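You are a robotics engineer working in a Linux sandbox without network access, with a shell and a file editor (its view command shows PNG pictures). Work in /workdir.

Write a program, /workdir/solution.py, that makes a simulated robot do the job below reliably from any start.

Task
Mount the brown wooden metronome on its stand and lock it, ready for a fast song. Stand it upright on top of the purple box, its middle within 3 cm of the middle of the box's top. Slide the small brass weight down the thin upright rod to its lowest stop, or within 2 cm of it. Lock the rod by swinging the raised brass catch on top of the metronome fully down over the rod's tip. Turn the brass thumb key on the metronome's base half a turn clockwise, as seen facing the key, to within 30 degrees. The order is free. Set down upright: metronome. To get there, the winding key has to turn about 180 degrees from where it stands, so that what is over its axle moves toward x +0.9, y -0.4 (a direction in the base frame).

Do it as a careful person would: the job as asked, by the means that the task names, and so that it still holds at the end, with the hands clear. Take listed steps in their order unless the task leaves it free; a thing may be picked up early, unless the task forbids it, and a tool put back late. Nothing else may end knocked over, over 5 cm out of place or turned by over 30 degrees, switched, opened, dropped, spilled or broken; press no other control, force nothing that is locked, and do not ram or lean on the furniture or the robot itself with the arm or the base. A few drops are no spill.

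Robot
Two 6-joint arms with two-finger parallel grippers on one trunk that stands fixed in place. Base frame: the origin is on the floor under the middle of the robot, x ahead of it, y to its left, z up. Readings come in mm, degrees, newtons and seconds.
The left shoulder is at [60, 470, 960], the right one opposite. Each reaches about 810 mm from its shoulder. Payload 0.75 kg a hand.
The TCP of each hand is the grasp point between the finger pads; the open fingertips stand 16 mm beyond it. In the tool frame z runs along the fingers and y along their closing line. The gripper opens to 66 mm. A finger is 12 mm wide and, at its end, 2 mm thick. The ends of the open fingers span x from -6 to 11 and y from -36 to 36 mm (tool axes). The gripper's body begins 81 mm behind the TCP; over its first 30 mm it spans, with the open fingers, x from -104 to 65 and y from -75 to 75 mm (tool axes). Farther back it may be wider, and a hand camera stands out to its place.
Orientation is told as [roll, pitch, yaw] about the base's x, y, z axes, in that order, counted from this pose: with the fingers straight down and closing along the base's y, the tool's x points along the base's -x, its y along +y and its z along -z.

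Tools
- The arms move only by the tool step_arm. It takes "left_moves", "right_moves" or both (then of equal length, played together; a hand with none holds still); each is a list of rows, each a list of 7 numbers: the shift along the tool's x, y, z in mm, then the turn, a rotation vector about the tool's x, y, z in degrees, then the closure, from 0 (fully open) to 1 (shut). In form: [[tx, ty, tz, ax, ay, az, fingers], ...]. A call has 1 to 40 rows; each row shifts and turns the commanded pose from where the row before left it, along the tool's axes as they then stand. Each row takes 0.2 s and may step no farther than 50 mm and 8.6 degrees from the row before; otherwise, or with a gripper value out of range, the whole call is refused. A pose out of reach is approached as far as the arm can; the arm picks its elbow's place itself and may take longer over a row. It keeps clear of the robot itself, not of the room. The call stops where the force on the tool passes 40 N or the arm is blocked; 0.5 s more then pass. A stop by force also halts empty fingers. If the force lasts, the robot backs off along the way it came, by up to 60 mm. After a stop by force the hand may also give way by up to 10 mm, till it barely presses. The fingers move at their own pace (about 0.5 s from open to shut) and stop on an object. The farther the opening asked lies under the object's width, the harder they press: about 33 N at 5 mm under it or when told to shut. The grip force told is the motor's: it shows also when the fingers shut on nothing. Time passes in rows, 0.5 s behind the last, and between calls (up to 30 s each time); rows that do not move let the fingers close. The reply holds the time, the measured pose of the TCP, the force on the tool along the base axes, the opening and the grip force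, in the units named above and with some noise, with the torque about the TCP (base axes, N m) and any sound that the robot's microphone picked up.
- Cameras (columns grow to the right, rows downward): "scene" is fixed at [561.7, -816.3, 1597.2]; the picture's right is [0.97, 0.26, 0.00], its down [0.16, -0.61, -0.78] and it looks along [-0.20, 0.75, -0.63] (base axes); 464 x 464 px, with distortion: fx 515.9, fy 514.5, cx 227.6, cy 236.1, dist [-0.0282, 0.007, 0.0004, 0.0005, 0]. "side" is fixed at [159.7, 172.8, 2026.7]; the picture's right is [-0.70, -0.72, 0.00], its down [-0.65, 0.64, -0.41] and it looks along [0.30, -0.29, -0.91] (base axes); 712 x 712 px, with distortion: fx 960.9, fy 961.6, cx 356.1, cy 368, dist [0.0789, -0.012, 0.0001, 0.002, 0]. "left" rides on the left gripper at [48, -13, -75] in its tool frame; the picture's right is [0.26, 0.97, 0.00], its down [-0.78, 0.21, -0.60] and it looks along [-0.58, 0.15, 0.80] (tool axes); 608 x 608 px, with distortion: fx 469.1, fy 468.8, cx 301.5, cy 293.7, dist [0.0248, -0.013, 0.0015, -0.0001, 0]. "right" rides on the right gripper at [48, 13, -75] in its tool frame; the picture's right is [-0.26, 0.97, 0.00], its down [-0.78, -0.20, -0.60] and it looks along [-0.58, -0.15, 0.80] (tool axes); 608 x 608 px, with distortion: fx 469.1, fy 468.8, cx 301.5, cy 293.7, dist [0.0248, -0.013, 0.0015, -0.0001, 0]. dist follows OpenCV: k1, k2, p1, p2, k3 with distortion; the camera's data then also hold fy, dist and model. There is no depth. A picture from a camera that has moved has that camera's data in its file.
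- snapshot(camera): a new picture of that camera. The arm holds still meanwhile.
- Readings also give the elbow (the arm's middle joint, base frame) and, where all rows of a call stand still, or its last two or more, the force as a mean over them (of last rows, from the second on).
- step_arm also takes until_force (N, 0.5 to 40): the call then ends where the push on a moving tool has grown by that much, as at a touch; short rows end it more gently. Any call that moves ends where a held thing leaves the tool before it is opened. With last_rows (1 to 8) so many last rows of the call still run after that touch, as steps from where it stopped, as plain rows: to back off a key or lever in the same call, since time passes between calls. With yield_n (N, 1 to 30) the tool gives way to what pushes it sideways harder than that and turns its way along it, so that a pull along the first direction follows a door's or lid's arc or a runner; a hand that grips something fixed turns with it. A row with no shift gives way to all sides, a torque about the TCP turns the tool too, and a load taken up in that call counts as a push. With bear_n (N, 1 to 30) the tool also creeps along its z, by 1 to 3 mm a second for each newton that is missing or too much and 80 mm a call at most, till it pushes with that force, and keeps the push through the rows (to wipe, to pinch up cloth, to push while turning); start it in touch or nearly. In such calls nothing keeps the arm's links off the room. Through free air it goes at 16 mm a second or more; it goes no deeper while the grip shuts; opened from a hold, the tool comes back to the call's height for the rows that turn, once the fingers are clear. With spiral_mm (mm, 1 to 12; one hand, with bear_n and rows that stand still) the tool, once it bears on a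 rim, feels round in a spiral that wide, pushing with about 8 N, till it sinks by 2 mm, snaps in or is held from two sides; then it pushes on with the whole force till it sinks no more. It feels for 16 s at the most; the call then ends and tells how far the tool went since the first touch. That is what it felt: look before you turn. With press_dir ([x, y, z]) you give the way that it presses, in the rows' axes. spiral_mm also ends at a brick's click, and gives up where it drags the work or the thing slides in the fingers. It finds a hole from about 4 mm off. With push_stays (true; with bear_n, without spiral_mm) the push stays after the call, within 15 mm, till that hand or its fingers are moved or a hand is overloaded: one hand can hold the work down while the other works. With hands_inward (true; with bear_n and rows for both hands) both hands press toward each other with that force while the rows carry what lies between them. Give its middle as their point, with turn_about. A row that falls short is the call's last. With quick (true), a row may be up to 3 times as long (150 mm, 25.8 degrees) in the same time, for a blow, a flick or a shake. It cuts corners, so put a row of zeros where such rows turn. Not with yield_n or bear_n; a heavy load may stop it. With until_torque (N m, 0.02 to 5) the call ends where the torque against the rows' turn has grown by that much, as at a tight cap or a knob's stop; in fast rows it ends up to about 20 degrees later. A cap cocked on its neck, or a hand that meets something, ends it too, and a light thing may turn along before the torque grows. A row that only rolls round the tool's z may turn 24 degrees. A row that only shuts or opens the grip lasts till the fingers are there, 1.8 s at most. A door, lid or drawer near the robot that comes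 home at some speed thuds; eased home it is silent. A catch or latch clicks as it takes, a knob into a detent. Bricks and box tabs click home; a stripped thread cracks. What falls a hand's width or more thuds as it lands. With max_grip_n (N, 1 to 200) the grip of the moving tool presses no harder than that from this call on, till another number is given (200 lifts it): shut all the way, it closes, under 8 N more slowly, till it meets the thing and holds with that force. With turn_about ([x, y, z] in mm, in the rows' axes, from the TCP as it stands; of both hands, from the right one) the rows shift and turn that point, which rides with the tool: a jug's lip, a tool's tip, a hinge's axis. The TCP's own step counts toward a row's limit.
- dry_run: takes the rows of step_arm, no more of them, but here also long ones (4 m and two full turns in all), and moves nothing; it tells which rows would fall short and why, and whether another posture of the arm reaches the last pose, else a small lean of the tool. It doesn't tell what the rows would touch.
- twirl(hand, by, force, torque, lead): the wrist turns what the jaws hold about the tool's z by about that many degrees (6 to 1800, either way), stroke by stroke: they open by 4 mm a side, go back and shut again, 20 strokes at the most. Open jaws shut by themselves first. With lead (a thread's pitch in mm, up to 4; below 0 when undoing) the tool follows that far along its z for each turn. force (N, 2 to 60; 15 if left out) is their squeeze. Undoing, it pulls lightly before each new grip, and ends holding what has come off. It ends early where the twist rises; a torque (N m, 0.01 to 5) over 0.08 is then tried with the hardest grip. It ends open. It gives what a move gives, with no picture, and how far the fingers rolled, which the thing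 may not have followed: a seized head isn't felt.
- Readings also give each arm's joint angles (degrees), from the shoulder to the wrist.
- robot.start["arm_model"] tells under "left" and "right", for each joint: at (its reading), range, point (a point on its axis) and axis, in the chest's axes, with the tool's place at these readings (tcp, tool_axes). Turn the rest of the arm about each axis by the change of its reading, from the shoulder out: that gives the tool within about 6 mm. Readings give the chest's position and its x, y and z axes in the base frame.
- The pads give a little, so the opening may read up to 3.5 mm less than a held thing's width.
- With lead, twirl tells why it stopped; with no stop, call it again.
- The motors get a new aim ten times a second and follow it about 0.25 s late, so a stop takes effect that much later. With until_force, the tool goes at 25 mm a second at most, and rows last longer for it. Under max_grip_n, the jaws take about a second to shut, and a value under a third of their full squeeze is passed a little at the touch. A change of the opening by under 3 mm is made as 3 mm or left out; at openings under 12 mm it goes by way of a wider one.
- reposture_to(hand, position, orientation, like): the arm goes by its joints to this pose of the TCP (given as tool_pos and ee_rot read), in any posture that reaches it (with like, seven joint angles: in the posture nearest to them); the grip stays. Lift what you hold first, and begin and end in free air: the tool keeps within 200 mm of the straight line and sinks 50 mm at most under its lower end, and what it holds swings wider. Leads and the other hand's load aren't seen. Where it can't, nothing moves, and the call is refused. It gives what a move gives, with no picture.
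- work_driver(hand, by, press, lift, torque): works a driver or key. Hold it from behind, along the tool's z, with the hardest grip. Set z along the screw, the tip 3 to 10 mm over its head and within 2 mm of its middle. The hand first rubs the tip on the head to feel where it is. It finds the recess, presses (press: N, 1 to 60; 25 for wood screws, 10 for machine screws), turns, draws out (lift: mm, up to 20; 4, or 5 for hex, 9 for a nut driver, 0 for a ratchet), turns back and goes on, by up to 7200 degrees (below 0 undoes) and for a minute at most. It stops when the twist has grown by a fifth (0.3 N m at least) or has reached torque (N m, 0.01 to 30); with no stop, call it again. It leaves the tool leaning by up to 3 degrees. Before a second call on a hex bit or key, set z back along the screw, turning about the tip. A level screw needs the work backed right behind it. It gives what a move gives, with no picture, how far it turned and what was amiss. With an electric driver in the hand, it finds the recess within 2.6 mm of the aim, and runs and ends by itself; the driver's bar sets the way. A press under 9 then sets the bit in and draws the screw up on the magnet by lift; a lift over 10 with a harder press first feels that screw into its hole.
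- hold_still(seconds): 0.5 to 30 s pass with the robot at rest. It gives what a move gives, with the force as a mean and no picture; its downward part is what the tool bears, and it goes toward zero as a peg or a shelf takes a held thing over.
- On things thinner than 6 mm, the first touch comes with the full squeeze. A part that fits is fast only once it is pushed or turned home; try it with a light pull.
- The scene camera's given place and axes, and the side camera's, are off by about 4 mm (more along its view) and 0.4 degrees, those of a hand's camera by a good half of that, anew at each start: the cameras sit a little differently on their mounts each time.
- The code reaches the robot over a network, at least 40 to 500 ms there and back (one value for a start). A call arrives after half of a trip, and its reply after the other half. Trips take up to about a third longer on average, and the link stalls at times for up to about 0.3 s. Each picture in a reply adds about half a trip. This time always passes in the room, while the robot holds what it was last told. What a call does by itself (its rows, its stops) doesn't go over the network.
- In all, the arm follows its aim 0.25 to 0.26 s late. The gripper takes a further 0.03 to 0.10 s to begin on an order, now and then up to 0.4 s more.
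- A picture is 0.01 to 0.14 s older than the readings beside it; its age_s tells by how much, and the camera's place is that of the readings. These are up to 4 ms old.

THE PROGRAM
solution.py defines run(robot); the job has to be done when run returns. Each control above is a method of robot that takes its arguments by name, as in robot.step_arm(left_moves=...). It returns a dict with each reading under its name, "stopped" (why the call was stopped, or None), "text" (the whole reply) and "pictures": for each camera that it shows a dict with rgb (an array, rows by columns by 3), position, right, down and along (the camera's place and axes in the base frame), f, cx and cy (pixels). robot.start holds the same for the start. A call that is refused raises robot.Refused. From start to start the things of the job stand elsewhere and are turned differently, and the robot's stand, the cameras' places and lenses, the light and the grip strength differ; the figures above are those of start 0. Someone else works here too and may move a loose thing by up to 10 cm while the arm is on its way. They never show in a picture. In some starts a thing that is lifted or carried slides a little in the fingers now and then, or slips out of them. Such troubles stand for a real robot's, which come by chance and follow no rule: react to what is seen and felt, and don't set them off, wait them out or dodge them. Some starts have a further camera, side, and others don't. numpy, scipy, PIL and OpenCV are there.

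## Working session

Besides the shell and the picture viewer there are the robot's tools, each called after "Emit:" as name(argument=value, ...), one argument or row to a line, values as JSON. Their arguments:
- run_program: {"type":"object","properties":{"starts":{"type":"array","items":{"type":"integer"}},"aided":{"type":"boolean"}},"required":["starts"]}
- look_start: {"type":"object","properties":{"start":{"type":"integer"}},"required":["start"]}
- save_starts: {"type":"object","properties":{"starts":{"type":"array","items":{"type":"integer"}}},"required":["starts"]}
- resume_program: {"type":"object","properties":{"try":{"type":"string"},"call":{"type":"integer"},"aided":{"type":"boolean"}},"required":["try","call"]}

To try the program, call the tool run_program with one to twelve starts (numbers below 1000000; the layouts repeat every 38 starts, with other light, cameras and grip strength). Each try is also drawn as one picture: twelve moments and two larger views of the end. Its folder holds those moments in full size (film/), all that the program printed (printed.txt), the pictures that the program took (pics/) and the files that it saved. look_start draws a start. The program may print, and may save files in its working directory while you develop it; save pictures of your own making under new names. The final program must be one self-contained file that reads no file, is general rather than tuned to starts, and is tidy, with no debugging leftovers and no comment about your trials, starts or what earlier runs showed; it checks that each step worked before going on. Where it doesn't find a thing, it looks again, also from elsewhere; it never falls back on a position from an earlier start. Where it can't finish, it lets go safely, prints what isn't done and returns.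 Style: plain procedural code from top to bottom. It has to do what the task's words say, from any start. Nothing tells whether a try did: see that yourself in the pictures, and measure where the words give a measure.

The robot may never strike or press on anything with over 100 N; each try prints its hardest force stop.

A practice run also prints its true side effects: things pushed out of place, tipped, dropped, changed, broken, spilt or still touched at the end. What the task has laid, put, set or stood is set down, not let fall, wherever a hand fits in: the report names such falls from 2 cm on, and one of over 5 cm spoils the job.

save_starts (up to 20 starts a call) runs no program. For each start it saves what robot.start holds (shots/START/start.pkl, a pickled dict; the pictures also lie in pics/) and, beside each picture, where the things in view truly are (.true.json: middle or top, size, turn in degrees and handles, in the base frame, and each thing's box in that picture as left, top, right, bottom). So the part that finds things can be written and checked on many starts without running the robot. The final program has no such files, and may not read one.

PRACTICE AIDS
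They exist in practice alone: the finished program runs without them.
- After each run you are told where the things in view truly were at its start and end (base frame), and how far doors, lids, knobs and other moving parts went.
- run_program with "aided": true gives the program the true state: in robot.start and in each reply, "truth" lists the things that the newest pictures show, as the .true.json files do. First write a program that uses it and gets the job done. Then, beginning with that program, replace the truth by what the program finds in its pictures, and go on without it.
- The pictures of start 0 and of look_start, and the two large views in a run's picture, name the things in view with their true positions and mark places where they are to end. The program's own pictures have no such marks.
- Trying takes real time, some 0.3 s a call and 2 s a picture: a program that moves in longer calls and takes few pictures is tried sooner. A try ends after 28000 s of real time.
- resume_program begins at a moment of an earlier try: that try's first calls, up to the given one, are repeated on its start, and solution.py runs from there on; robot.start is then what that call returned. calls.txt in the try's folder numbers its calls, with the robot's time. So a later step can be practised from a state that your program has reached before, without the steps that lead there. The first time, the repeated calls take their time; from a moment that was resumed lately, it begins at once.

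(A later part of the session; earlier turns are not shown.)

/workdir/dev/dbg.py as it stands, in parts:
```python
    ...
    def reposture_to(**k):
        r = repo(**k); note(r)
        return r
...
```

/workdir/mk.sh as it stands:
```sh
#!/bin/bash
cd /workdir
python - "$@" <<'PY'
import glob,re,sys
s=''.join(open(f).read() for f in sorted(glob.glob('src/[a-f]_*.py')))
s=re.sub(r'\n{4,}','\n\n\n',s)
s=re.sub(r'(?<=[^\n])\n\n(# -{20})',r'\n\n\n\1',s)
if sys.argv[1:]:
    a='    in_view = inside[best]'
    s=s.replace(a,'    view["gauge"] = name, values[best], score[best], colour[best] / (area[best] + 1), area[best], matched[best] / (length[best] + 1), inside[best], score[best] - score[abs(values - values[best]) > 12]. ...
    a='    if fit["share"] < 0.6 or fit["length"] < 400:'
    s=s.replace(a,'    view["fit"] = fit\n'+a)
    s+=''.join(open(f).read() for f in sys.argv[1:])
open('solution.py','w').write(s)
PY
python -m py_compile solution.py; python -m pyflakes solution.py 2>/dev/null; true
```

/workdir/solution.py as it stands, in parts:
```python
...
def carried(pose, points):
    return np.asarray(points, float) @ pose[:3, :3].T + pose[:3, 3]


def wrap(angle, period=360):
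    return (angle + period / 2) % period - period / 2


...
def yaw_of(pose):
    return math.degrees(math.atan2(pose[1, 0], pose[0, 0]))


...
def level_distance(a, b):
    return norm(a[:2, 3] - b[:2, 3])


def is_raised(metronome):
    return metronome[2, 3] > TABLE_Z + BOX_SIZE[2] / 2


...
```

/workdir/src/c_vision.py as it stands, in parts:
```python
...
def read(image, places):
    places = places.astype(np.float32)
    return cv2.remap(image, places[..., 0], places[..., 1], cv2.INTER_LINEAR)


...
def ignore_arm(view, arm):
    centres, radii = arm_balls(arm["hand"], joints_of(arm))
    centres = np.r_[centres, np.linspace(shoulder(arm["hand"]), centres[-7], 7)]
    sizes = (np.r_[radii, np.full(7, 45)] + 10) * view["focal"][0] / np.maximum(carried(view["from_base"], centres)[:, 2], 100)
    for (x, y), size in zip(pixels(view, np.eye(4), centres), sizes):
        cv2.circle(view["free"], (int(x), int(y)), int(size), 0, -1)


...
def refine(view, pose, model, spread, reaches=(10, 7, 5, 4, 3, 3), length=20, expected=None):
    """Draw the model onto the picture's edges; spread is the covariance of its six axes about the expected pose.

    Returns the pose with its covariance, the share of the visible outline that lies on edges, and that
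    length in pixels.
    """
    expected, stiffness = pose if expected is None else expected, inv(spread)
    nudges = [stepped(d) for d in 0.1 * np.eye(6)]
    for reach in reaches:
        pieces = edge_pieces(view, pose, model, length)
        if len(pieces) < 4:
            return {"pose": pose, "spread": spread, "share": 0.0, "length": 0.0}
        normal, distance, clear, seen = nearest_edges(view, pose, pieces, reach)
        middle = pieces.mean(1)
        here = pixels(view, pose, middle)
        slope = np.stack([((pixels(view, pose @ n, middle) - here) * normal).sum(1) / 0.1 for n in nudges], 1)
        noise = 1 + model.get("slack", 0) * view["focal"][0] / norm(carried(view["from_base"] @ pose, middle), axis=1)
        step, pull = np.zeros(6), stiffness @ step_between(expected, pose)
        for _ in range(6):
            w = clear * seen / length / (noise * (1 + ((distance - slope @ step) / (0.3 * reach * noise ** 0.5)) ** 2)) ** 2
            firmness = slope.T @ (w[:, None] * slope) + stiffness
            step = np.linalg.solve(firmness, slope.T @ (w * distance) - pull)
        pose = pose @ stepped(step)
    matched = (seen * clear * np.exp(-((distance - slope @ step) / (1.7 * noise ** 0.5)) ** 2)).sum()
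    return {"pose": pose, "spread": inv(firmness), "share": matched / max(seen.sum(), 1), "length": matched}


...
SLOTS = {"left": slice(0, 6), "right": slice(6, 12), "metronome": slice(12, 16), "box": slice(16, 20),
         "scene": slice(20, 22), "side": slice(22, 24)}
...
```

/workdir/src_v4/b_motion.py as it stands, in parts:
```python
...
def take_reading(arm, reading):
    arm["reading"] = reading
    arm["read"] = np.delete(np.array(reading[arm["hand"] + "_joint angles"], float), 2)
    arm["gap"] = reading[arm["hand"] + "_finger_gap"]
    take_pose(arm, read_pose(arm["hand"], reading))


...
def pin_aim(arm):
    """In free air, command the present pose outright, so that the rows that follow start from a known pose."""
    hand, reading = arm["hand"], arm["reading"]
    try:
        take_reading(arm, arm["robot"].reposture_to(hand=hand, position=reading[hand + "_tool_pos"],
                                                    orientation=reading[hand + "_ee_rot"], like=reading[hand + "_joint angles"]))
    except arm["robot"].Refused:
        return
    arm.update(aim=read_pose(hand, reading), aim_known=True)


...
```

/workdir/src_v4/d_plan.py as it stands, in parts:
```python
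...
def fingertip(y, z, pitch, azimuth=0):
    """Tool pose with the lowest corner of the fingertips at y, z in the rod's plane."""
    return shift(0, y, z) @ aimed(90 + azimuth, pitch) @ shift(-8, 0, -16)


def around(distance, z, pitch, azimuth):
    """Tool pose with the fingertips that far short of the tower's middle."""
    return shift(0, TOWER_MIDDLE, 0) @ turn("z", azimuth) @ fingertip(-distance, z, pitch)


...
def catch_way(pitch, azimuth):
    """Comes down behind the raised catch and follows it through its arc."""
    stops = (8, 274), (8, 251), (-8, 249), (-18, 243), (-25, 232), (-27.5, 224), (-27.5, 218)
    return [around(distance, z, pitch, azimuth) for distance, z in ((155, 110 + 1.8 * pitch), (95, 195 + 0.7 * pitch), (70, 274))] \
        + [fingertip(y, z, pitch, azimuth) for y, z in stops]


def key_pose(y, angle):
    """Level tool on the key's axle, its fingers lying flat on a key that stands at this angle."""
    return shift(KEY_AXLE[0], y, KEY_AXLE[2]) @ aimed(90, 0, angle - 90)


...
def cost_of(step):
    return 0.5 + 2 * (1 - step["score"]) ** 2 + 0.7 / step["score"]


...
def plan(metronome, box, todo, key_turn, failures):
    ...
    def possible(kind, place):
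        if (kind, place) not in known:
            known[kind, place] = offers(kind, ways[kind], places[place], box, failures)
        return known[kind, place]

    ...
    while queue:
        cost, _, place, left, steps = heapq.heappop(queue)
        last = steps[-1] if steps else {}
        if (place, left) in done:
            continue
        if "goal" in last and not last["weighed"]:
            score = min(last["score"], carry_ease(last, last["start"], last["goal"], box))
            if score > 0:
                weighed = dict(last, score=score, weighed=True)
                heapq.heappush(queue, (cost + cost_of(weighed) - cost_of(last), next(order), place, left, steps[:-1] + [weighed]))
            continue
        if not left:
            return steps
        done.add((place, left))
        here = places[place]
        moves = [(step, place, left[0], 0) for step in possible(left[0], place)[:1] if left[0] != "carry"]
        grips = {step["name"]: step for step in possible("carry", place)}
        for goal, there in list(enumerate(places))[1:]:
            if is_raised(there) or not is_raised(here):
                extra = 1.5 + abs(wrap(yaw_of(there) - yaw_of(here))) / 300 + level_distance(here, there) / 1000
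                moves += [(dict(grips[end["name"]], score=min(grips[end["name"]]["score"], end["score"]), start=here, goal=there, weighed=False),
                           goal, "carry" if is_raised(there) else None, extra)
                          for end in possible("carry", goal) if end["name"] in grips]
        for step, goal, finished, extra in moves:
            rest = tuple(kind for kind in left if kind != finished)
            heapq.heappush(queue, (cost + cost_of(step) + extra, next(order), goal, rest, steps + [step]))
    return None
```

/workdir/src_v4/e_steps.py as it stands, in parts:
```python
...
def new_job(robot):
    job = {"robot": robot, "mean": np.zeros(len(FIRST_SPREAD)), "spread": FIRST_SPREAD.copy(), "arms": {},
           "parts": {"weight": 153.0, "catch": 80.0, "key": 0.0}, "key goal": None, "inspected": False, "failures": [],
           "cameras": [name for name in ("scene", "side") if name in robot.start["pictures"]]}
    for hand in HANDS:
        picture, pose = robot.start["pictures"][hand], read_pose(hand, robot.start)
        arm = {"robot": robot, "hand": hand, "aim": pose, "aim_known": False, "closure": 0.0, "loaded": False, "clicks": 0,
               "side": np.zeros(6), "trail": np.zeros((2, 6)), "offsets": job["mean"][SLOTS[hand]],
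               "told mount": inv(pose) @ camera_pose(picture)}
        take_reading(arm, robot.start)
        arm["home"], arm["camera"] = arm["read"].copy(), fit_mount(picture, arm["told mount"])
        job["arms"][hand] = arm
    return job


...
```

```bash
cd /workdir && python - <<'EOF'
def sub(f,a,b):
    s=open('src/'+f).read()
    assert s.count(a)==1,(f,a,s.count(a))
    open('src/'+f,'w').write(s.replace(a,b))
sub('b_motion.py','''    hand, reading = arm["hand"], arm["reading"]
    try:
        take_reading(arm, arm["robot"].reposture_to(hand=hand, position=reading[hand + "_tool_pos"],
                                                    orientation=reading[hand + "_ee_rot"], like=reading[hand + "_joint angles"]))
''','''    hand, reading = arm["hand"], arm["reading"]
    position, orientation, like = (reading[hand + name] for name in ("_tool_pos", "_ee_rot", "_joint angles"))
    try:
        take_reading(arm, arm["robot"].reposture_to(hand=hand, position=position, orientation=orientation, like=like))
''')
sub('c_vision.py','''    sizes = (np.r_[radii, np.full(7, 45)] + 10) * view["focal"][0] / np.maximum(carried(view["from_base"], centres)[:, 2], 100)
''','''    depths = np.maximum(carried(view["from_base"], centres)[:, 2], 100)
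    sizes = (np.r_[radii, np.full(7, 45)] + 10) * view["focal"][0] / depths
''')
sub('c_vision.py','''            w = clear * seen / length / (noise * (1 + ((distance - slope @ step) / (0.3 * reach * noise ** 0.5)) ** 2)) ** 2
''','''            miss = (distance - slope @ step) / (0.3 * reach * noise ** 0.5)
            w = clear * seen / length / (noise * (1 + miss ** 2)) ** 2
''')
sub('d_plan.py','''    stops = (8, 274), (8, 251), (-8, 249), (-18, 243), (-25, 232), (-27.5, 224), (-27.5, 218)
    return [around(distance, z, pitch, azimuth) for distance, z in ((155, 110 + 1.8 * pitch), (95, 195 + 0.7 * pitch), (70, 274))] \\
        + [fingertip(y, z, pitch, azimuth) for y, z in stops]
''','''    outside = (155, 110 + 1.8 * pitch), (95, 195 + 0.7 * pitch), (70, 274)
    arc = (8, 274), (8, 251), (-8, 249), (-18, 243), (-25, 232), (-27.5, 224), (-27.5, 218)
    return ([around(distance, z, pitch, azimuth) for distance, z in outside]
            + [fingertip(y, z, pitch, azimuth) for y, z in arc])
''')
sub('d_plan.py','''    return [key_pose(y, start) for y in (-185, -140, -71)] + [key_pose(-71, a) for a in np.linspace(start, end, 7)[1:]] \\
        + [key_pose(-140, end)]
''','''    """Takes the key by its flats, turns it and draws back."""
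    turning = [key_pose(-71, angle) for angle in np.linspace(start, end, 7)]
    return [key_pose(-185, start), key_pose(-140, start), *turning, key_pose(-140, end)]
''')
sub('d_plan.py','''                weighed = dict(last, score=score, weighed=True)
                heapq.heappush(queue, (cost + cost_of(weighed) - cost_of(last), next(order), place, left, steps[:-1] + [weighed]))
''','''                weighed = dict(last, score=score, weighed=True)
                cost += cost_of(weighed) - cost_of(last)
                heapq.heappush(queue, (cost, next(order), place, left, steps[:-1] + [weighed]))
''')
sub('d_plan.py','''        for goal, there in list(enumerate(places))[1:]:
            if is_raised(there) or not is_raised(here):
                extra = 1.5 + abs(wrap(yaw_of(there) - yaw_of(here))) / 300 + level_distance(here, there) / 1000
                moves += [(dict(grips[end["name"]], score=min(grips[end["name"]]["score"], end["score"]), start=here, goal=there, weighed=False),
                           goal, "carry" if is_raised(there) else None, extra)
                          for end in possible("carry", goal) if end["name"] in grips]
''','''        for goal, there in list(enumerate(places))[1:]:
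            if is_raised(here) and not is_raised(there):
                continue
            extra = 1.5 + abs(wrap(yaw_of(there) - yaw_of(here))) / 300 + level_distance(here, there) / 1000
            for end in possible("carry", goal):
                grip = grips.get(end["name"])
                if grip:
                    step = dict(grip, score=min(grip["score"], end["score"]), start=here, goal=there, weighed=False)
                    moves.append((step, goal, "carry" if is_raised(there) else None, extra))
''')
sub('e_steps.py','''        arm = {"robot": robot, "hand": hand, "aim": pose, "aim_known": False, "closure": 0.0, "loaded": False, "clicks": 0,
               "side": np.zeros(6), "trail": np.zeros((2, 6)), "offsets": job["mean"][SLOTS[hand]],
''','''        arm = {"robot": robot, "hand": hand, "aim": pose, "aim_known": False, "closure": 0.0, "loaded": False,
               "clicks": 0, "side": np.zeros(6), "trail": np.zeros((2, 6)), "offsets": job["mean"][SLOTS[hand]],
''')
EOF
./mk.sh; awk 'length>120{print FILENAME": "FNR": "length": "$0}' solution.py; cat dev/t13.py; wc solution.py
```

```text
exec(open('u.py').read())
def d(st):
    g=st.get('goal'); 
    return f"{st['kind'][:3]}:{st['hand'][0]}{st['name'][2]}@{st['name'][3]:.0f}"+('' if g is None else '>'+('B' if g[2,3]>900 else f"{g[0,3]:.0f},{g[1,3]:.0f},")+f"{yaw_of(g):.0f}")+f"({st['score']:.1f})"
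if __name__=='__main__' and len(sys.argv)>1:
  for s in range(int(sys.argv[1]),38,2):
    T=truth(s); met=true_pose(T['metronome']); box=true_pose(T['pedal box']); t=time.time()
    P0=plan(met,box,['catch','carry','weight','key'],(0,180),[])
    P=plan(met,box,['carry','weight','key'],(0,180),[])
    print(f"{s:2d} {yaw_of(met):4.0f}",d(P0[0]) if P0 else None,'|',' '.join(map(d,P)) if P else None,round(time.time()-t,1),flush=True)
 1391  8429 63904 solution.py
```

```bash
cd /workdir/dev && (python t13.py 0 > /tmp/p0.txt & python t13.py 1 > /tmp/p1.txt; wait); sort -n /tmp/p0.txt /tmp/p1.txt | cut -c1-170; cd ..; grep -c "open(" solution.py
```

```text
 0  -22 cat:r30@0(0.9) | car:r0@0>B-22(0.9) wei:r20@0(0.9) key:r0@0(1.0) 6.5
 1  128 cat:r40@-180(0.8) | car:r40@-180>420,-50,-172(0.9) car:l30@0>B-157(1.0) wei:l30@0(1.0) key:l0@0(1.0) 7.9
 2  -99 cat:r30@45(0.8) | car:l0@0>B-114(0.3) wei:l10@0(0.7) key:l0@0(1.0) 4.5
 3  120 cat:r40@-180(0.8) | car:r30@-180>B180(0.5) wei:l30@0(1.0) key:l0@0(1.0) 3.3
 4  -30 cat:r40@0(1.0) | car:l20@-90>B-60(0.4) wei:r10@0(0.5) key:r0@0(1.0) 10.1
 5 -108 cat:r40@0(1.0) | car:r10@0>B-63(0.7) wei:r20@0(0.8) key:r0@0(1.0) 6.7
 6   81 cat:r40@-135(0.8) | car:r30@-180>420,-64,-174(1.0) car:l20@0>B-159(0.9) wei:l30@0(1.0) key:l0@0(1.0) 7.9
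 7  134 cat:r40@135(0.8) | car:r50@-180>362,-78,179(0.9) car:l20@0>B-151(0.9) wei:l30@0(1.0) key:l0@0(1.0) 10.4
 8   65 cat:r30@-90(0.8) | car:l30@-180>416,62,5(1.0) car:l30@-90>B-25(0.7) wei:r10@0(0.8) key:r0@0(1.0) 3.5
 9 -138 cat:r40@45(0.8) | car:r40@90>362,-34,-138(0.7) car:l30@0>B-153(1.0) wei:l30@0(1.0) key:l0@0(1.0) 14.6
10  144 cat:l30@45(0.8) | car:l20@90>B-171(0.6) wei:l20@0(0.9) key:l0@0(0.6) 5.2
11 -145 cat:r40@45(0.8) | car:r40@90>420,-68,-130(0.7) car:l20@0>B-115(0.9) wei:l30@0(1.0) key:l0@0(1.0) 3.7
12 -108 cat:r30@0(1.0) | car:r30@0>420,-31,-93(1.0) car:l10@0>B-93(0.9) wei:l30@0(1.0) key:l0@0(1.0) 14.6
13   25 cat:r30@-45(0.8) | car:r0@0>420,76,-80(0.8) car:l30@0>B-80(1.0) wei:l30@0(1.0) key:l0@0(0.9) 7.6
14   42 cat:r20@-135(0.7) | car:r40@-90>420,-49,87(0.7) car:l30@90>B-153(0.7) wei:l30@0(1.0) key:l0@0(0.9) 6.2
15  -94 cat:r30@0(0.9) | car:r0@0>B-49(0.9) wei:r20@0(0.9) key:r0@0(1.0) 3.0
16   -6 cat:r30@-45(0.6) | car:r0@0>490,50,-81(0.9) car:l20@0>B-81(0.9) wei:l30@0(1.0) key:l0@0(1.0) 12.0
17   14 cat:r40@0(1.0) | car:r20@0>B-16(0.9) wei:r30@0(1.0) key:r0@0(1.0) 5.7
18  145 cat:r40@-180(0.8) | car:r40@-180>415,-52,175(0.9) car:l10@0>B-155(0.9) wei:l20@0(0.9) key:l0@0(1.0) 7.7
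19   57 cat:r30@-45(0.8) | car:l30@-180>402,-8,-18(1.0) car:r40@0>402,-8,-78(0.9) car:l0@0>B-108(0.6) wei:l10@0(0.6) key:l0@0(1.0) 13.9
20  156 cat:l30@45(0.8) | car:l10@90>B-159(0.6) wei:l20@0(0.9) key:l0@0(0.9) 8.5
21 -123 cat:r40@45(0.8) | car:r40@90>381,-56,-123(0.7) car:l30@0>B-123(1.0) wei:l37@0(1.0) key:l0@0(1.0) 10.4
22   92 cat:r40@-135(0.8) | car:r30@-180>410,59,167(1.0) car:l20@0>B-133(0.9) wei:l30@0(1.0) key:l0@0(1.0) 15.4
23   81 cat:l40@135(0.8) | car:r30@-180>406,21,171(1.0) car:l20@0>B-159(0.9) wei:l30@0(1.0) key:l0@0(1.0) 10.9
24  109 cat:r40@-135(0.8) | car:l30@90>B-146(0.7) wei:l30@0(1.0) key:l0@0(0.8) 6.9
25  -42 cat:r40@0(1.0) | car:r40@0>409,-12,-87(0.9) car:l0@0>B-102(0.9) wei:l10@0(0.9) key:l0@0(1.0) 7.1
26   -9 cat:r30@0(0.9) | car:r0@0>B-9(0.9) wei:r10@0(0.9) key:r0@0(1.0) 1.9
27  -39 cat:l0@-90(0.4) | car:l40@-90>B-54(0.3) wei:l20@0(0.8) key:r0@0(0.7) 2.9
28 -137 cat:l40@0(1.0) | car:l10@0>B-107(0.4) wei:l10@0(0.9) key:l0@0(1.0) 6.2
29 -178 cat:r40@135(0.8) | car:r30@-180>420,12,-178(1.0) car:l30@0>B-148(1.0) wei:l30@0(1.0) key:l0@0(0.9) 10.2
30  -67 cat:r40@0(1.0) | car:l10@-90>B-82(0.6) wei:l30@0(1.0) key:l0@0(0.8) 8.6
31   25 cat:r20@-45(0.8) | car:l0@-180>490,114,85(0.9) car:l30@90>B-125(0.6) wei:l30@0(1.0) key:l0@0(0.4) 14.5
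32  120 cat:r40@-180(0.8) | car:r40@-180>420,-105,-165(0.9) car:l0@0>B-150(0.8) wei:l20@0(0.9) key:l0@0(1.0) 7.6
33   96 cat:r40@-135(0.8) | car:r30@-180>B156(0.9) car:r0@-180>B-174(0.8) wei:l20@0(0.9) key:l0@0(1.0) 1.1
34 -116 cat:r40@45(0.8) | car:r20@0>B-56(0.7) wei:r20@0(0.9) key:r0@0(1.0) 2.9
35   81 cat:r30@-135(0.8) | car:r0@-180>420,11,156(0.9) car:l0@0>B-144(0.9) wei:l10@0(0.9) key:l0@0(1.0) 2.7
36   37 cat:r30@-45(0.8) | car:l40@-180>420,7,7(0.9) car:r30@0>420,7,-83(1.0) car:l10@0>B-98(0.9) wei:l20@0(0.9) key:l0@0(1.0) 11.7
37  164 cat:r40@135(0.8) | car:r20@90>B-121(0.6) wei:l10@0(0.8) key:l0@0(1.0) 4.0
0
```

Emit:
run_program(
  starts=[200,201,202,203,204,205,206,207,208,209,210,211],
)

```text
start 200: the program ran to its end; ended at 164 s after 71 calls; force stops 0; side effects: none; picture: runs/023_start200/film.png
truly, at the start (base frame, mm): metronome middle [436.0, 34.0, 993.0], turned 144.0 degrees; pedal box middle [573.0, 137.0, 912.0], turned 4.0 degrees; metronome weight middle [452.0, 57.0, 1033.0], slid to 45.0 (shut 0.0, open 90.0); metronome catch middle [446.0, 47.0, 1119.0], turned to 80.0 degrees (shut 0.0, open 80.0); winding key middle [452.0, 99.0, 910.0], turned to -0.0 degrees (shut 0.0, open 360.0)
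truly, at the end (base frame, mm): metronome middle [574.0, 143.0, 1057.0], turned -172.0 degrees; pedal box middle [573.0, 137.0, 912.0], turned 4.0 degrees; metronome weight middle [569.0, 171.0, 1053.0], slid to -0.0 (shut 0.0, open 90.0); metronome catch middle [570.0, 170.0, 1164.0], turned to -0.0 degrees (shut 0.0, open 80.0); winding key middle [540.0, 201.0, 975.0], turned to 184.3 degrees (shut 0.0, open 360.0); metronome pendulum middle [569.0, 170.0, 1083.0], turned to 0.4 degrees (shut -28.0, open 28.0)
truly, parts that move: metronome weight slides from 0 (shut) to 90 (open) mm: 45 at the start, -0 to 45 on the way, -0 at the end; metronome catch turns from 0 (shut) to 80 (open) degrees: 80 at the start, -0 to 80 on the way, -0 at the end; winding key turns from 0 (shut) to 360 (open) degrees: -0 at the start, -0 to 184.3 on the way, 184.3 at the end; metronome pendulum turns from -28 (shut) to 28 (open) degrees: 0 at the start, 0 to 0.4 on the way, 0.4 at the end
Done.

start 201: the program ran to its end; ended at 251 s after 97 calls; force stops 0; side effects: none; picture: runs/023_start201/film.png
truly, at the start (base frame, mm): metronome middle [439.0, -131.0, 993.0], turned -145.0 degrees; pedal box middle [545.0, 57.0, 912.0], turned -41.0 degrees; metronome weight middle [423.0, -108.0, 1033.0], slid to 45.0 (shut 0.0, open 90.0); metronome catch middle [430.0, -118.0, 1119.0], turned to 80.0 degrees (shut 0.0, open 80.0); winding key middle [383.0, -95.0, 910.0], turned to -0.0 degrees (shut 0.0, open 360.0); metronome pendulum middle [423.0, -109.0, 1018.0], turned to 0.0 degrees (shut -28.0, open 28.0)
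truly, at the end (base frame, mm): metronome middle [552.0, 60.0, 1057.0], turned -142.0 degrees; pedal box middle [545.0, 57.0, 912.0], turned -41.0 degrees; metronome weight middle [534.0, 82.0, 1053.0], slid to -0.0 (shut 0.0, open 90.0); metronome catch middle [535.0, 82.0, 1164.0], turned to -0.0 degrees (shut 0.0, open 80.0); winding key middle [494.0, 94.0, 975.0], turned to 179.9 degrees (shut 0.0, open 360.0)
truly, parts that move: metronome weight slides from 0 (shut) to 90 (open) mm: 45 at the start, -0 to 45 on the way, -0 at the end; metronome catch turns from 0 (shut) to 80 (open) degrees: 80 at the start, -0 to 80 on the way, -0 at the end; winding key turns from 0 (shut) to 360 (open) degrees: -0 at the start, -0.1 to 179.9 on the way, 179.9 at the end; metronome pendulum turns from -28 (shut) to 28 (open) degrees: 0 at the start, -0.1 to 0.4 on the way, 0.4 at the end
Done.

start 202: the program ran to its end; ended at 231 s after 92 calls; force stops 0; side effects: none; picture: runs/023_start202/film.png
truly, at the start (base frame, mm): metronome middle [511.0, -174.0, 993.0], turned -108.0 degrees; pedal box middle [630.0, 183.0, 912.0], turned 5.0 degrees; metronome weight middle [484.0, -165.0, 1033.0], slid to 45.0 (shut 0.0, open 90.0); metronome catch middle [495.0, -169.0, 1119.0], turned to 80.0 degrees (shut 0.0, open 80.0); winding key middle [444.0, -178.0, 910.0], turned to -0.0 degrees (shut 0.0, open 360.0); metronome pendulum middle [485.0, -166.0, 1018.0], turned to 0.0 degrees (shut -28.0, open 28.0)
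truly, at the end (base frame, mm): metronome middle [631.0, 178.0, 1057.0], turned -91.0 degrees; pedal box middle [630.0, 183.0, 912.0], turned 5.0 degrees; metronome weight middle [603.0, 178.0, 1053.0], slid to -0.0 (shut 0.0, open 90.0); metronome catch middle [604.0, 178.0, 1164.0], turned to -0.0 degrees (shut 0.0, open 80.0); winding key middle [569.0, 154.0, 975.0], turned to 179.8 degrees (shut 0.0, open 360.0); metronome pendulum middle [604.0, 178.0, 1083.0], turned to 0.4 degrees (shut -28.0, open 28.0)
truly, parts that move: metronome weight slides from 0 (shut) to 90 (open) mm: 45 at the start, -0 to 45 on the way, -0 at the end; metronome catch turns from 0 (shut) to 80 (open) degrees: 80 at the start, -0 to 80 on the way, -0 at the end; winding key turns from 0 (shut) to 360 (open) degrees: -0 at the start, -0 to 179.8 on the way, 179.8 at the end; metronome pendulum turns from -28 (shut) to 28 (open) degrees: 0 at the start, -0.4 to 0.4 on the way, 0.4 at the end
Done.

start 203: the program ran to its end; ended at 280 s after 124 calls; force stops 0; side effects: none; picture: runs/023_start203/film.png
truly, at the start (base frame, mm): metronome middle [423.0, 4.0, 993.0], turned 25.0 degrees; pedal box middle [552.0, 290.0, 912.0], turned 22.0 degrees; metronome weight middle [435.0, -21.0, 1033.0], slid to 45.0 (shut 0.0, open 90.0); metronome catch middle [430.0, -11.0, 1119.0], turned to 80.0 degrees (shut 0.0, open 80.0); winding key middle [472.0, -42.0, 910.0], turned to -0.0 degrees (shut 0.0, open 360.0)
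truly, at the end (base frame, mm): metronome middle [555.0, 281.0, 1057.0], turned -145.0 degrees; pedal box middle [552.0, 290.0, 912.0], turned 22.0 degrees; metronome weight middle [539.0, 304.0, 1053.0], slid to -0.0 (shut 0.0, open 90.0); metronome catch middle [540.0, 303.0, 1164.0], turned to -0.0 degrees (shut 0.0, open 80.0); winding key middle [499.0, 318.0, 975.0], turned to 174.2 degrees (shut 0.0, open 360.0); metronome pendulum middle [539.0, 303.0, 1083.0], turned to 0.4 degrees (shut -28.0, open 28.0)
truly, parts that move: metronome weight slides from 0 (shut) to 90 (open) mm: 45 at the start, -0 to 45 on the way, -0 at the end; metronome catch turns from 0 (shut) to 80 (open) degrees: 80 at the start, -0 to 80 on the way, -0 at the end; winding key turns from 0 (shut) to 360 (open) degrees: -0 at the start, -4.9 to 174.2 on the way, 174.2 at the end; metronome pendulum turns from -28 (shut) to 28 (open) degrees: 0 at the start, -0.4 to 0.4 on the way, 0.4 at the end
The carry step did not work; looking again.
Done.

start 204: the program ran to its end; ended at 282 s after 118 calls; force stops 0; side effects: none; picture: runs/023_start204/film.png
truly, at the start (base frame, mm): metronome middle [557.0, -126.0, 993.0], turned 42.0 degrees; pedal box middle [485.0, 183.0, 912.0], turned 140.0 degrees; metronome weight middle [576.0, -147.0, 1033.0], slid to 45.0 (shut 0.0, open 90.0); metronome catch middle [568.0, -138.0, 1119.0], turned to 80.0 degrees (shut 0.0, open 80.0); winding key middle [617.0, -155.0, 910.0], turned to -0.0 degrees (shut 0.0, open 360.0); metronome pendulum middle [575.0, -146.0, 1018.0], turned to 0.0 degrees (shut -28.0, open 28.0)
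truly, at the end (base frame, mm): metronome middle [485.0, 193.0, 1057.0], turned -61.0 degrees; pedal box middle [485.0, 183.0, 912.0], turned 140.0 degrees; metronome weight middle [461.0, 179.0, 1053.0], slid to -0.0 (shut 0.0, open 90.0); metronome catch middle [462.0, 180.0, 1164.0], turned to -0.0 degrees (shut 0.0, open 80.0); winding key middle [443.0, 141.0, 975.0], turned to 180.0 degrees (shut 0.0, open 360.0); metronome pendulum middle [462.0, 180.0, 1083.0], turned to 0.4 degrees (shut -28.0, open 28.0)
truly, parts that move: metronome weight slides from 0 (shut) to 90 (open) mm: 45 at the start, -0 to 45 on the way, -0 at the end; metronome catch turns from 0 (shut) to 80 (open) degrees: 80 at the start, -0 to 80 on the way, -0 at the end; winding key turns from 0 (shut) to 360 (open) degrees: -0 at the start, -0.1 to 180 on the way, 180 at the end; metronome pendulum turns from -28 (shut) to 28 (open) degrees: 0 at the start, -0.4 to 0.4 on the way, 0.4 at the end
The catch step did not work; looking again.
Done.

start 205: the program ran to its end; ended at 151 s after 68 calls; force stops 0; side effects: none; picture: runs/023_start205/film.png
truly, at the start (base frame, mm): metronome middle [481.0, -130.0, 993.0], turned -94.0 degrees; pedal box middle [447.0, 119.0, 912.0], turned 126.0 degrees; metronome weight middle [453.0, -128.0, 1033.0], slid to 45.0 (shut 0.0, open 90.0); metronome catch middle [465.0, -129.0, 1119.0], turned to 80.0 degrees (shut 0.0, open 80.0); winding key middle [417.0, -151.0, 910.0], turned to -0.0 degrees (shut 0.0, open 360.0); metronome pendulum middle [454.0, -128.0, 1018.0], turned to 0.0 degrees (shut -28.0, open 28.0)
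truly, at the end (base frame, mm): metronome middle [448.0, 123.0, 1057.0], turned -48.0 degrees; pedal box middle [447.0, 119.0, 912.0], turned 126.0 degrees; metronome weight middle [427.0, 104.0, 1053.0], slid to -0.0 (shut 0.0, open 90.0); metronome catch middle [428.0, 105.0, 1164.0], turned to -0.0 degrees (shut 0.0, open 80.0); winding key middle [418.0, 63.0, 975.0], turned to 179.3 degrees (shut 0.0, open 360.0); metronome pendulum middle [428.0, 105.0, 1083.0], turned to 0.4 degrees (shut -28.0, open 28.0)
truly, parts that move: metronome weight slides from 0 (shut) to 90 (open) mm: 45 at the start, -0 to 45 on the way, -0 at the end; metronome catch turns from 0 (shut) to 80 (open) degrees: 80 at the start, -0 to 80 on the way, -0 at the end; winding key turns from 0 (shut) to 360 (open) degrees: -0 at the start, -0 to 179.3 on the way, 179.3 at the end; metronome pendulum turns from -28 (shut) to 28 (open) degrees: 0 at the start, 0 to 0.4 on the way, 0.4 at the end
Done.

start 206: the program ran to its end; ended at 251 s after 98 calls; force stops 0; side effects: none; picture: runs/023_start206/film.png
truly, at the start (base frame, mm): metronome middle [495.0, -17.0, 993.0], turned -6.0 degrees; pedal box middle [584.0, 316.0, 912.0], turned 117.0 degrees; metronome weight middle [492.0, -45.0, 1033.0], slid to 45.0 (shut 0.0, open 90.0); metronome catch middle [493.0, -33.0, 1119.0], turned to 80.0 degrees (shut 0.0, open 80.0); winding key middle [513.0, -82.0, 910.0], turned to -0.0 degrees (shut 0.0, open 360.0)
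truly, at the end (base frame, mm): metronome middle [586.0, 317.0, 1057.0], turned -82.0 degrees; pedal box middle [584.0, 316.0, 912.0], turned 117.0 degrees; metronome weight middle [559.0, 313.0, 1053.0], slid to -0.0 (shut 0.0, open 90.0); metronome catch middle [560.0, 314.0, 1164.0], turned to -0.0 degrees (shut 0.0, open 80.0); winding key middle [528.0, 284.0, 975.0], turned to 179.2 degrees (shut 0.0, open 360.0); metronome pendulum middle [560.0, 313.0, 1083.0], turned to 0.4 degrees (shut -28.0, open 28.0)
truly, parts that move: metronome weight slides from 0 (shut) to 90 (open) mm: 45 at the start, -0 to 45 on the way, -0 at the end; metronome catch turns from 0 (shut) to 80 (open) degrees: 80 at the start, -0 to 80 on the way, -0 at the end; winding key turns from 0 (shut) to 360 (open) degrees: -0 at the start, -0 to 179.2 on the way, 179.2 at the end; metronome pendulum turns from -28 (shut) to 28 (open) degrees: 0 at the start, -0.4 to 0.4 on the way, 0.4 at the end
Done.

start 207: the program ran to its end; ended at 204 s after 99 calls; force stops 0; side effects: none; picture: runs/023_start207/film.png
truly, at the start (base frame, mm): metronome middle [307.0, -113.0, 993.0], turned 14.0 degrees; pedal box middle [440.0, 76.0, 912.0], turned -103.0 degrees; metronome weight middle [314.0, -140.0, 1033.0], slid to 45.0 (shut 0.0, open 90.0); metronome catch middle [311.0, -129.0, 1119.0], turned to 80.0 degrees (shut 0.0, open 80.0); winding key middle [346.0, -168.0, 910.0], turned to -0.0 degrees (shut 0.0, open 360.0); metronome pendulum middle [313.0, -139.0, 1018.0], turned to -0.0 degrees (shut -28.0, open 28.0)
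truly, at the end (base frame, mm): metronome middle [442.0, 77.0, 1057.0], turned -6.0 degrees; pedal box middle [440.0, 76.0, 912.0], turned -103.0 degrees; metronome weight middle [439.0, 49.0, 1053.0], slid to -0.0 (shut 0.0, open 90.0); metronome catch middle [439.0, 50.0, 1164.0], turned to -0.0 degrees (shut 0.0, open 80.0); winding key middle [460.0, 12.0, 975.0], turned to 179.8 degrees (shut 0.0, open 360.0); metronome pendulum middle [440.0, 50.0, 1083.0], turned to 0.4 degrees (shut -28.0, open 28.0)
truly, parts that move: metronome weight slides from 0 (shut) to 90 (open) mm: 45 at the start, -0 to 45 on the way, -0 at the end; metronome catch turns from 0 (shut) to 80 (open) degrees: 80 at the start, -0 to 80 on the way, -0 at the end; winding key turns from 0 (shut) to 360 (open) degrees: -0 at the start, -0 to 179.8 on the way, 179.8 at the end; metronome pendulum turns from -28 (shut) to 28 (open) degrees: -0 at the start, -0 to 0.4 on the way, 0.4 at the end
Done.

start 208: the program ran to its end; ended at 236 s after 97 calls; force stops 0; side effects: none; picture: runs/023_start208/film.png
truly, at the start (base frame, mm): metronome middle [415.0, -115.0, 993.0], turned 145.0 degrees; pedal box middle [586.0, 73.0, 912.0], turned -48.0 degrees; metronome weight middle [431.0, -92.0, 1033.0], slid to 45.0 (shut 0.0, open 90.0); metronome catch middle [424.0, -102.0, 1119.0], turned to 80.0 degrees (shut 0.0, open 80.0); winding key middle [430.0, -50.0, 910.0], turned to -0.0 degrees (shut 0.0, open 360.0); metronome pendulum middle [431.0, -93.0, 1018.0], turned to 0.0 degrees (shut -28.0, open 28.0)
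truly, at the end (base frame, mm): metronome middle [599.0, 76.0, 1057.0], turned -145.0 degrees; pedal box middle [586.0, 73.0, 912.0], turned -48.0 degrees; metronome weight middle [583.0, 99.0, 1053.0], slid to -0.0 (shut 0.0, open 90.0); metronome catch middle [584.0, 98.0, 1164.0], turned to -0.0 degrees (shut 0.0, open 80.0); winding key middle [543.0, 113.0, 975.0], turned to 180.4 degrees (shut 0.0, open 360.0)
truly, parts that move: metronome weight slides from 0 (shut) to 90 (open) mm: 45 at the start, -0 to 45 on the way, -0 at the end; metronome catch turns from 0 (shut) to 80 (open) degrees: 80 at the start, -0 to 80 on the way, -0 at the end; winding key turns from 0 (shut) to 360 (open) degrees: -0 at the start, -0.2 to 180.4 on the way, 180.4 at the end; metronome pendulum turns from -28 (shut) to 28 (open) degrees: 0 at the start, -0.4 to 0.4 on the way, 0.4 at the end
Done.

start 209: the program ran to its end; ended at 300 s after 121 calls; force stops 0; side effects: none; picture: runs/023_start209/film.png
truly, at the start (base frame, mm): metronome middle [402.0, -68.0, 993.0], turned 57.0 degrees; pedal box middle [703.0, 112.0, 912.0], turned -66.0 degrees; metronome weight middle [425.0, -83.0, 1033.0], slid to 45.0 (shut 0.0, open 90.0); metronome catch middle [416.0, -77.0, 1119.0], turned to 80.0 degrees (shut 0.0, open 80.0); winding key middle [468.0, -82.0, 910.0], turned to -0.0 degrees (shut 0.0, open 360.0); metronome pendulum middle [425.0, -83.0, 1018.0], turned to -0.0 degrees (shut -28.0, open 28.0)
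truly, at the end (base frame, mm): metronome middle [703.0, 115.0, 1057.0], turned -139.0 degrees; pedal box middle [703.0, 112.0, 912.0], turned -66.0 degrees; metronome weight middle [684.0, 136.0, 1053.0], slid to -0.0 (shut 0.0, open 90.0); metronome catch middle [685.0, 135.0, 1164.0], turned to -0.0 degrees (shut 0.0, open 80.0); winding key middle [643.0, 146.0, 975.0], turned to 178.4 degrees (shut 0.0, open 360.0)
truly, parts that move: metronome weight slides from 0 (shut) to 90 (open) mm: 45 at the start, -0 to 45 on the way, -0 at the end; metronome catch turns from 0 (shut) to 80 (open) degrees: 80 at the start, -0 to 80 on the way, -0 at the end; winding key turns from 0 (shut) to 360 (open) degrees: -0 at the start, -0.2 to 178.4 on the way, 178.4 at the end; metronome pendulum turns from -28 (shut) to 28 (open) degrees: -0 at the start, -0.4 to 0.4 on the way, 0.4 at the end
Done.

start 210: the program ran to its end; ended at 165 s after 71 calls; force stops 0; side effects: none; picture: runs/023_start210/film.png
truly, at the start (base frame, mm): metronome middle [474.0, 13.0, 993.0], turned 156.0 degrees; pedal box middle [614.0, 194.0, 912.0], turned -91.0 degrees; metronome weight middle [486.0, 38.0, 1033.0], slid to 45.0 (shut 0.0, open 90.0); metronome catch middle [481.0, 28.0, 1119.0], turned to 80.0 degrees (shut 0.0, open 80.0); winding key middle [477.0, 80.0, 910.0], turned to -0.0 degrees (shut 0.0, open 360.0)
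truly, at the end (base frame, mm): metronome middle [618.0, 192.0, 1057.0], turned -159.0 degrees; pedal box middle [614.0, 194.0, 912.0], turned -92.0 degrees; metronome weight middle [608.0, 218.0, 1053.0], slid to -0.0 (shut 0.0, open 90.0); metronome catch middle [609.0, 218.0, 1164.0], turned to -0.0 degrees (shut 0.0, open 80.0); winding key middle [573.0, 242.0, 975.0], turned to 178.9 degrees (shut 0.0, open 360.0); metronome pendulum middle [608.0, 217.0, 1083.0], turned to 0.4 degrees (shut -28.0, open 28.0)
truly, parts that move: metronome weight slides from 0 (shut) to 90 (open) mm: 45 at the start, -0 to 45 on the way, -0 at the end; metronome catch turns from 0 (shut) to 80 (open) degrees: 80 at the start, -0 to 80 on the way, -0 at the end; winding key turns from 0 (shut) to 360 (open) degrees: -0 at the start, -0.1 to 178.9 on the way, 178.9 at the end; metronome pendulum turns from -28 (shut) to 28 (open) degrees: 0 at the start, -0.2 to 0.4 on the way, 0.4 at the end
Done.

start 211: the program ran to its end; ended at 199 s after 102 calls; force stops 0; side effects: none; picture: runs/023_start211/film.png
truly, at the start (base frame, mm): metronome middle [381.0, -130.0, 993.0], turned -123.0 degrees; pedal box middle [556.0, 92.0, 912.0], turned 114.0 degrees; metronome weight middle [358.0, -115.0, 1033.0], slid to 45.0 (shut 0.0, open 90.0); metronome catch middle [367.0, -121.0, 1119.0], turned to 80.0 degrees (shut 0.0, open 80.0); winding key middle [315.0, -117.0, 910.0], turned to -0.0 degrees (shut 0.0, open 360.0); metronome pendulum middle [358.0, -115.0, 1018.0], turned to 0.0 degrees (shut -28.0, open 28.0)
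truly, at the end (base frame, mm): metronome middle [558.0, 89.0, 1057.0], turned -122.0 degrees; pedal box middle [556.0, 92.0, 912.0], turned 114.0 degrees; metronome weight middle [534.0, 104.0, 1053.0], slid to -0.0 (shut 0.0, open 90.0); metronome catch middle [535.0, 104.0, 1164.0], turned to -0.0 degrees (shut 0.0, open 80.0); winding key middle [492.0, 101.0, 975.0], turned to 179.6 degrees (shut 0.0, open 360.0); metronome pendulum middle [535.0, 103.0, 1083.0], turned to 0.4 degrees (shut -28.0, open 28.0)
truly, parts that move: metronome weight slides from 0 (shut) to 90 (open) mm: 45 at the start, -0 to 45 on the way, -0 at the end; metronome catch turns from 0 (shut) to 80 (open) degrees: 80 at the start, -0 to 80 on the way, -0 at the end; winding key turns from 0 (shut) to 360 (open) degrees: -0 at the start, -0 to 179.6 on the way, 179.6 at the end; metronome pendulum turns from -28 (shut) to 28 (open) degrees: 0 at the start, -0.4 to 0.4 on the way, 0.4 at the end
Done.
```

View /workdir/runs/023_start203/film.png

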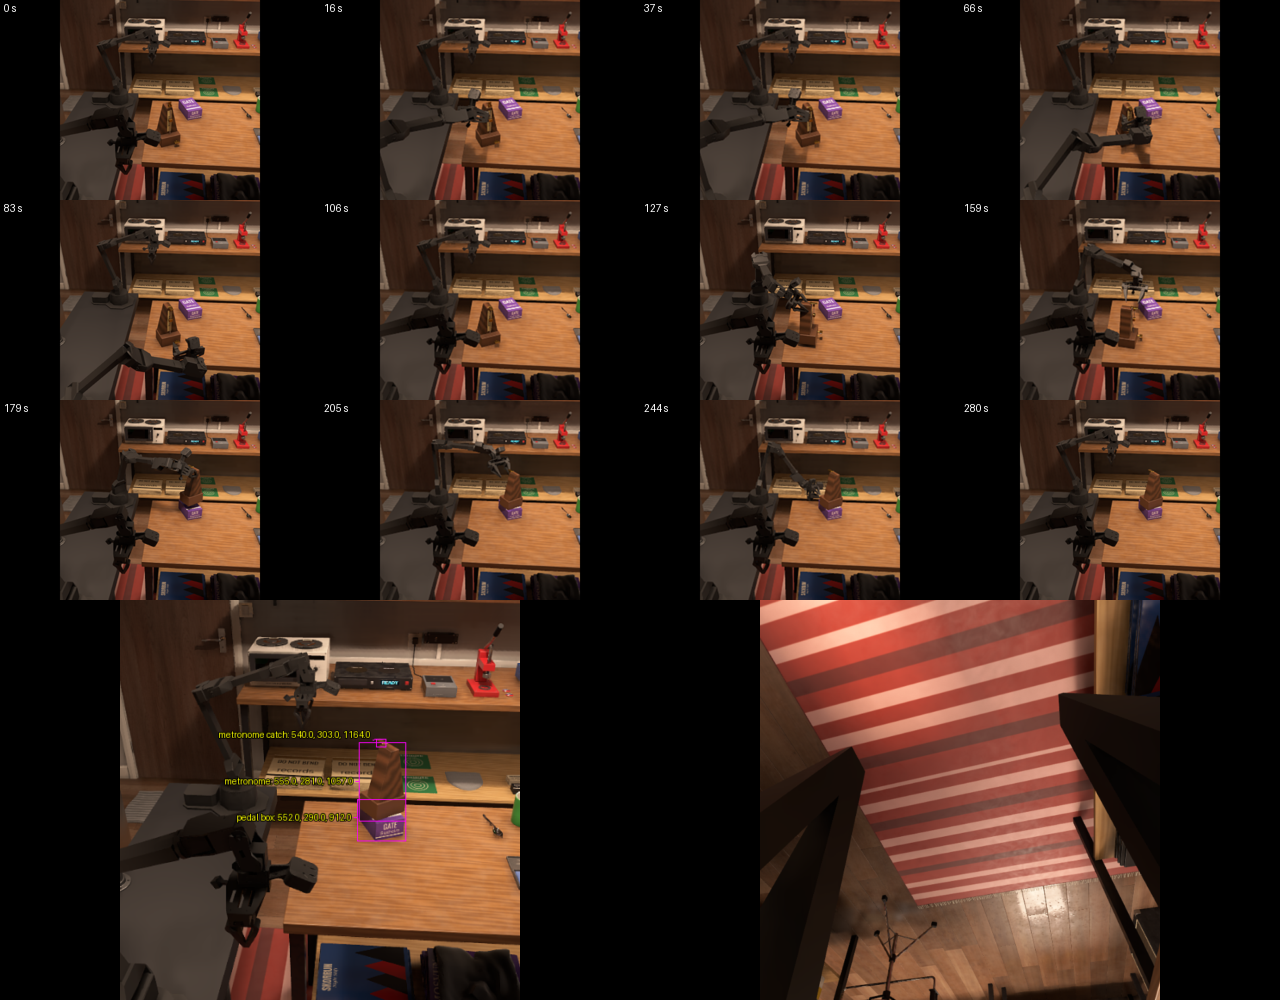

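```bash
cd /workdir; cp solution.py final_v1.py.txt; ls runs/023_start203; cut -c1-200 runs/023_start203/calls.txt | sed -n '20,60p'; echo; cut -c1-200 runs/023_start204/calls.txt | sed -n '1,36p'
```

```text
calls.txt
film
film.png
pics
printed.txt
solution.py
20 57.5 s snapshot
21 60.5 s snapshot
22 60.7 s snapshot
23 63.1 s step_arm
24 64.2 s step_arm
25 65.8 s step_arm
26 67.0 s step_arm
27 68.6 s step_arm
28 70.7 s step_arm
29 72.3 s step_arm
30 73.3 s step_arm
31 75.3 s step_arm
32 79.8 s step_arm
33 80.8 s step_arm
34 80.9 s snapshot
35 82.6 s snapshot
36 82.8 s snapshot
37 89.2 s step_arm
38 89.4 s snapshot
39 89.5 s snapshot
40 106.0 s reposture_to
41 111.0 s step_arm
42 111.2 s snapshot
43 114.2 s step_arm
44 114.4 s snapshot
45 115.8 s snapshot
46 116.0 s snapshot
47 118.4 s step_arm
48 120.7 s step_arm
49 122.4 s step_arm
50 123.8 s step_arm
51 127.0 s step_arm
52 127.1 s snapshot
53 127.3 s snapshot
54 129.1 s step_arm
55 130.9 s step_arm
56 132.3 s step_arm
57 133.3 s step_arm
58 134.5 s step_arm
59 138.7 s step_arm
60 139.8 s step_arm

1 0.4 s snapshot
2 0.7 s snapshot
3 8.4 s reposture_to
4 13.3 s step_arm
5 13.5 s snapshot
6 17.3 s step_arm
7 17.4 s snapshot
8 21.0 s step_arm
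9 23.1 s step_arm
10 25.4 s step_arm
11 30.9 s step_arm
12 35.6 s step_arm
13 37.1 s step_arm
14 37.3 s snapshot
15 41.2 s step_arm
16 46.1 s step_arm
17 46.3 s snapshot
18 46.5 s snapshot
19 58.4 s step_arm
20 58.6 s snapshot
21 62.4 s step_arm
22 62.5 s snapshot
23 67.5 s step_arm
24 69.9 s step_arm
25 72.0 s step_arm
26 77.6 s step_arm
27 81.9 s step_arm
28 83.4 s step_arm
29 83.6 s snapshot
30 88.4 s step_arm
31 99.0 s step_arm
32 99.2 s snapshot
33 102.6 s step_arm
34 102.8 s snapshot
35 104.7 s snapshot
36 105.0 s snapshot
```

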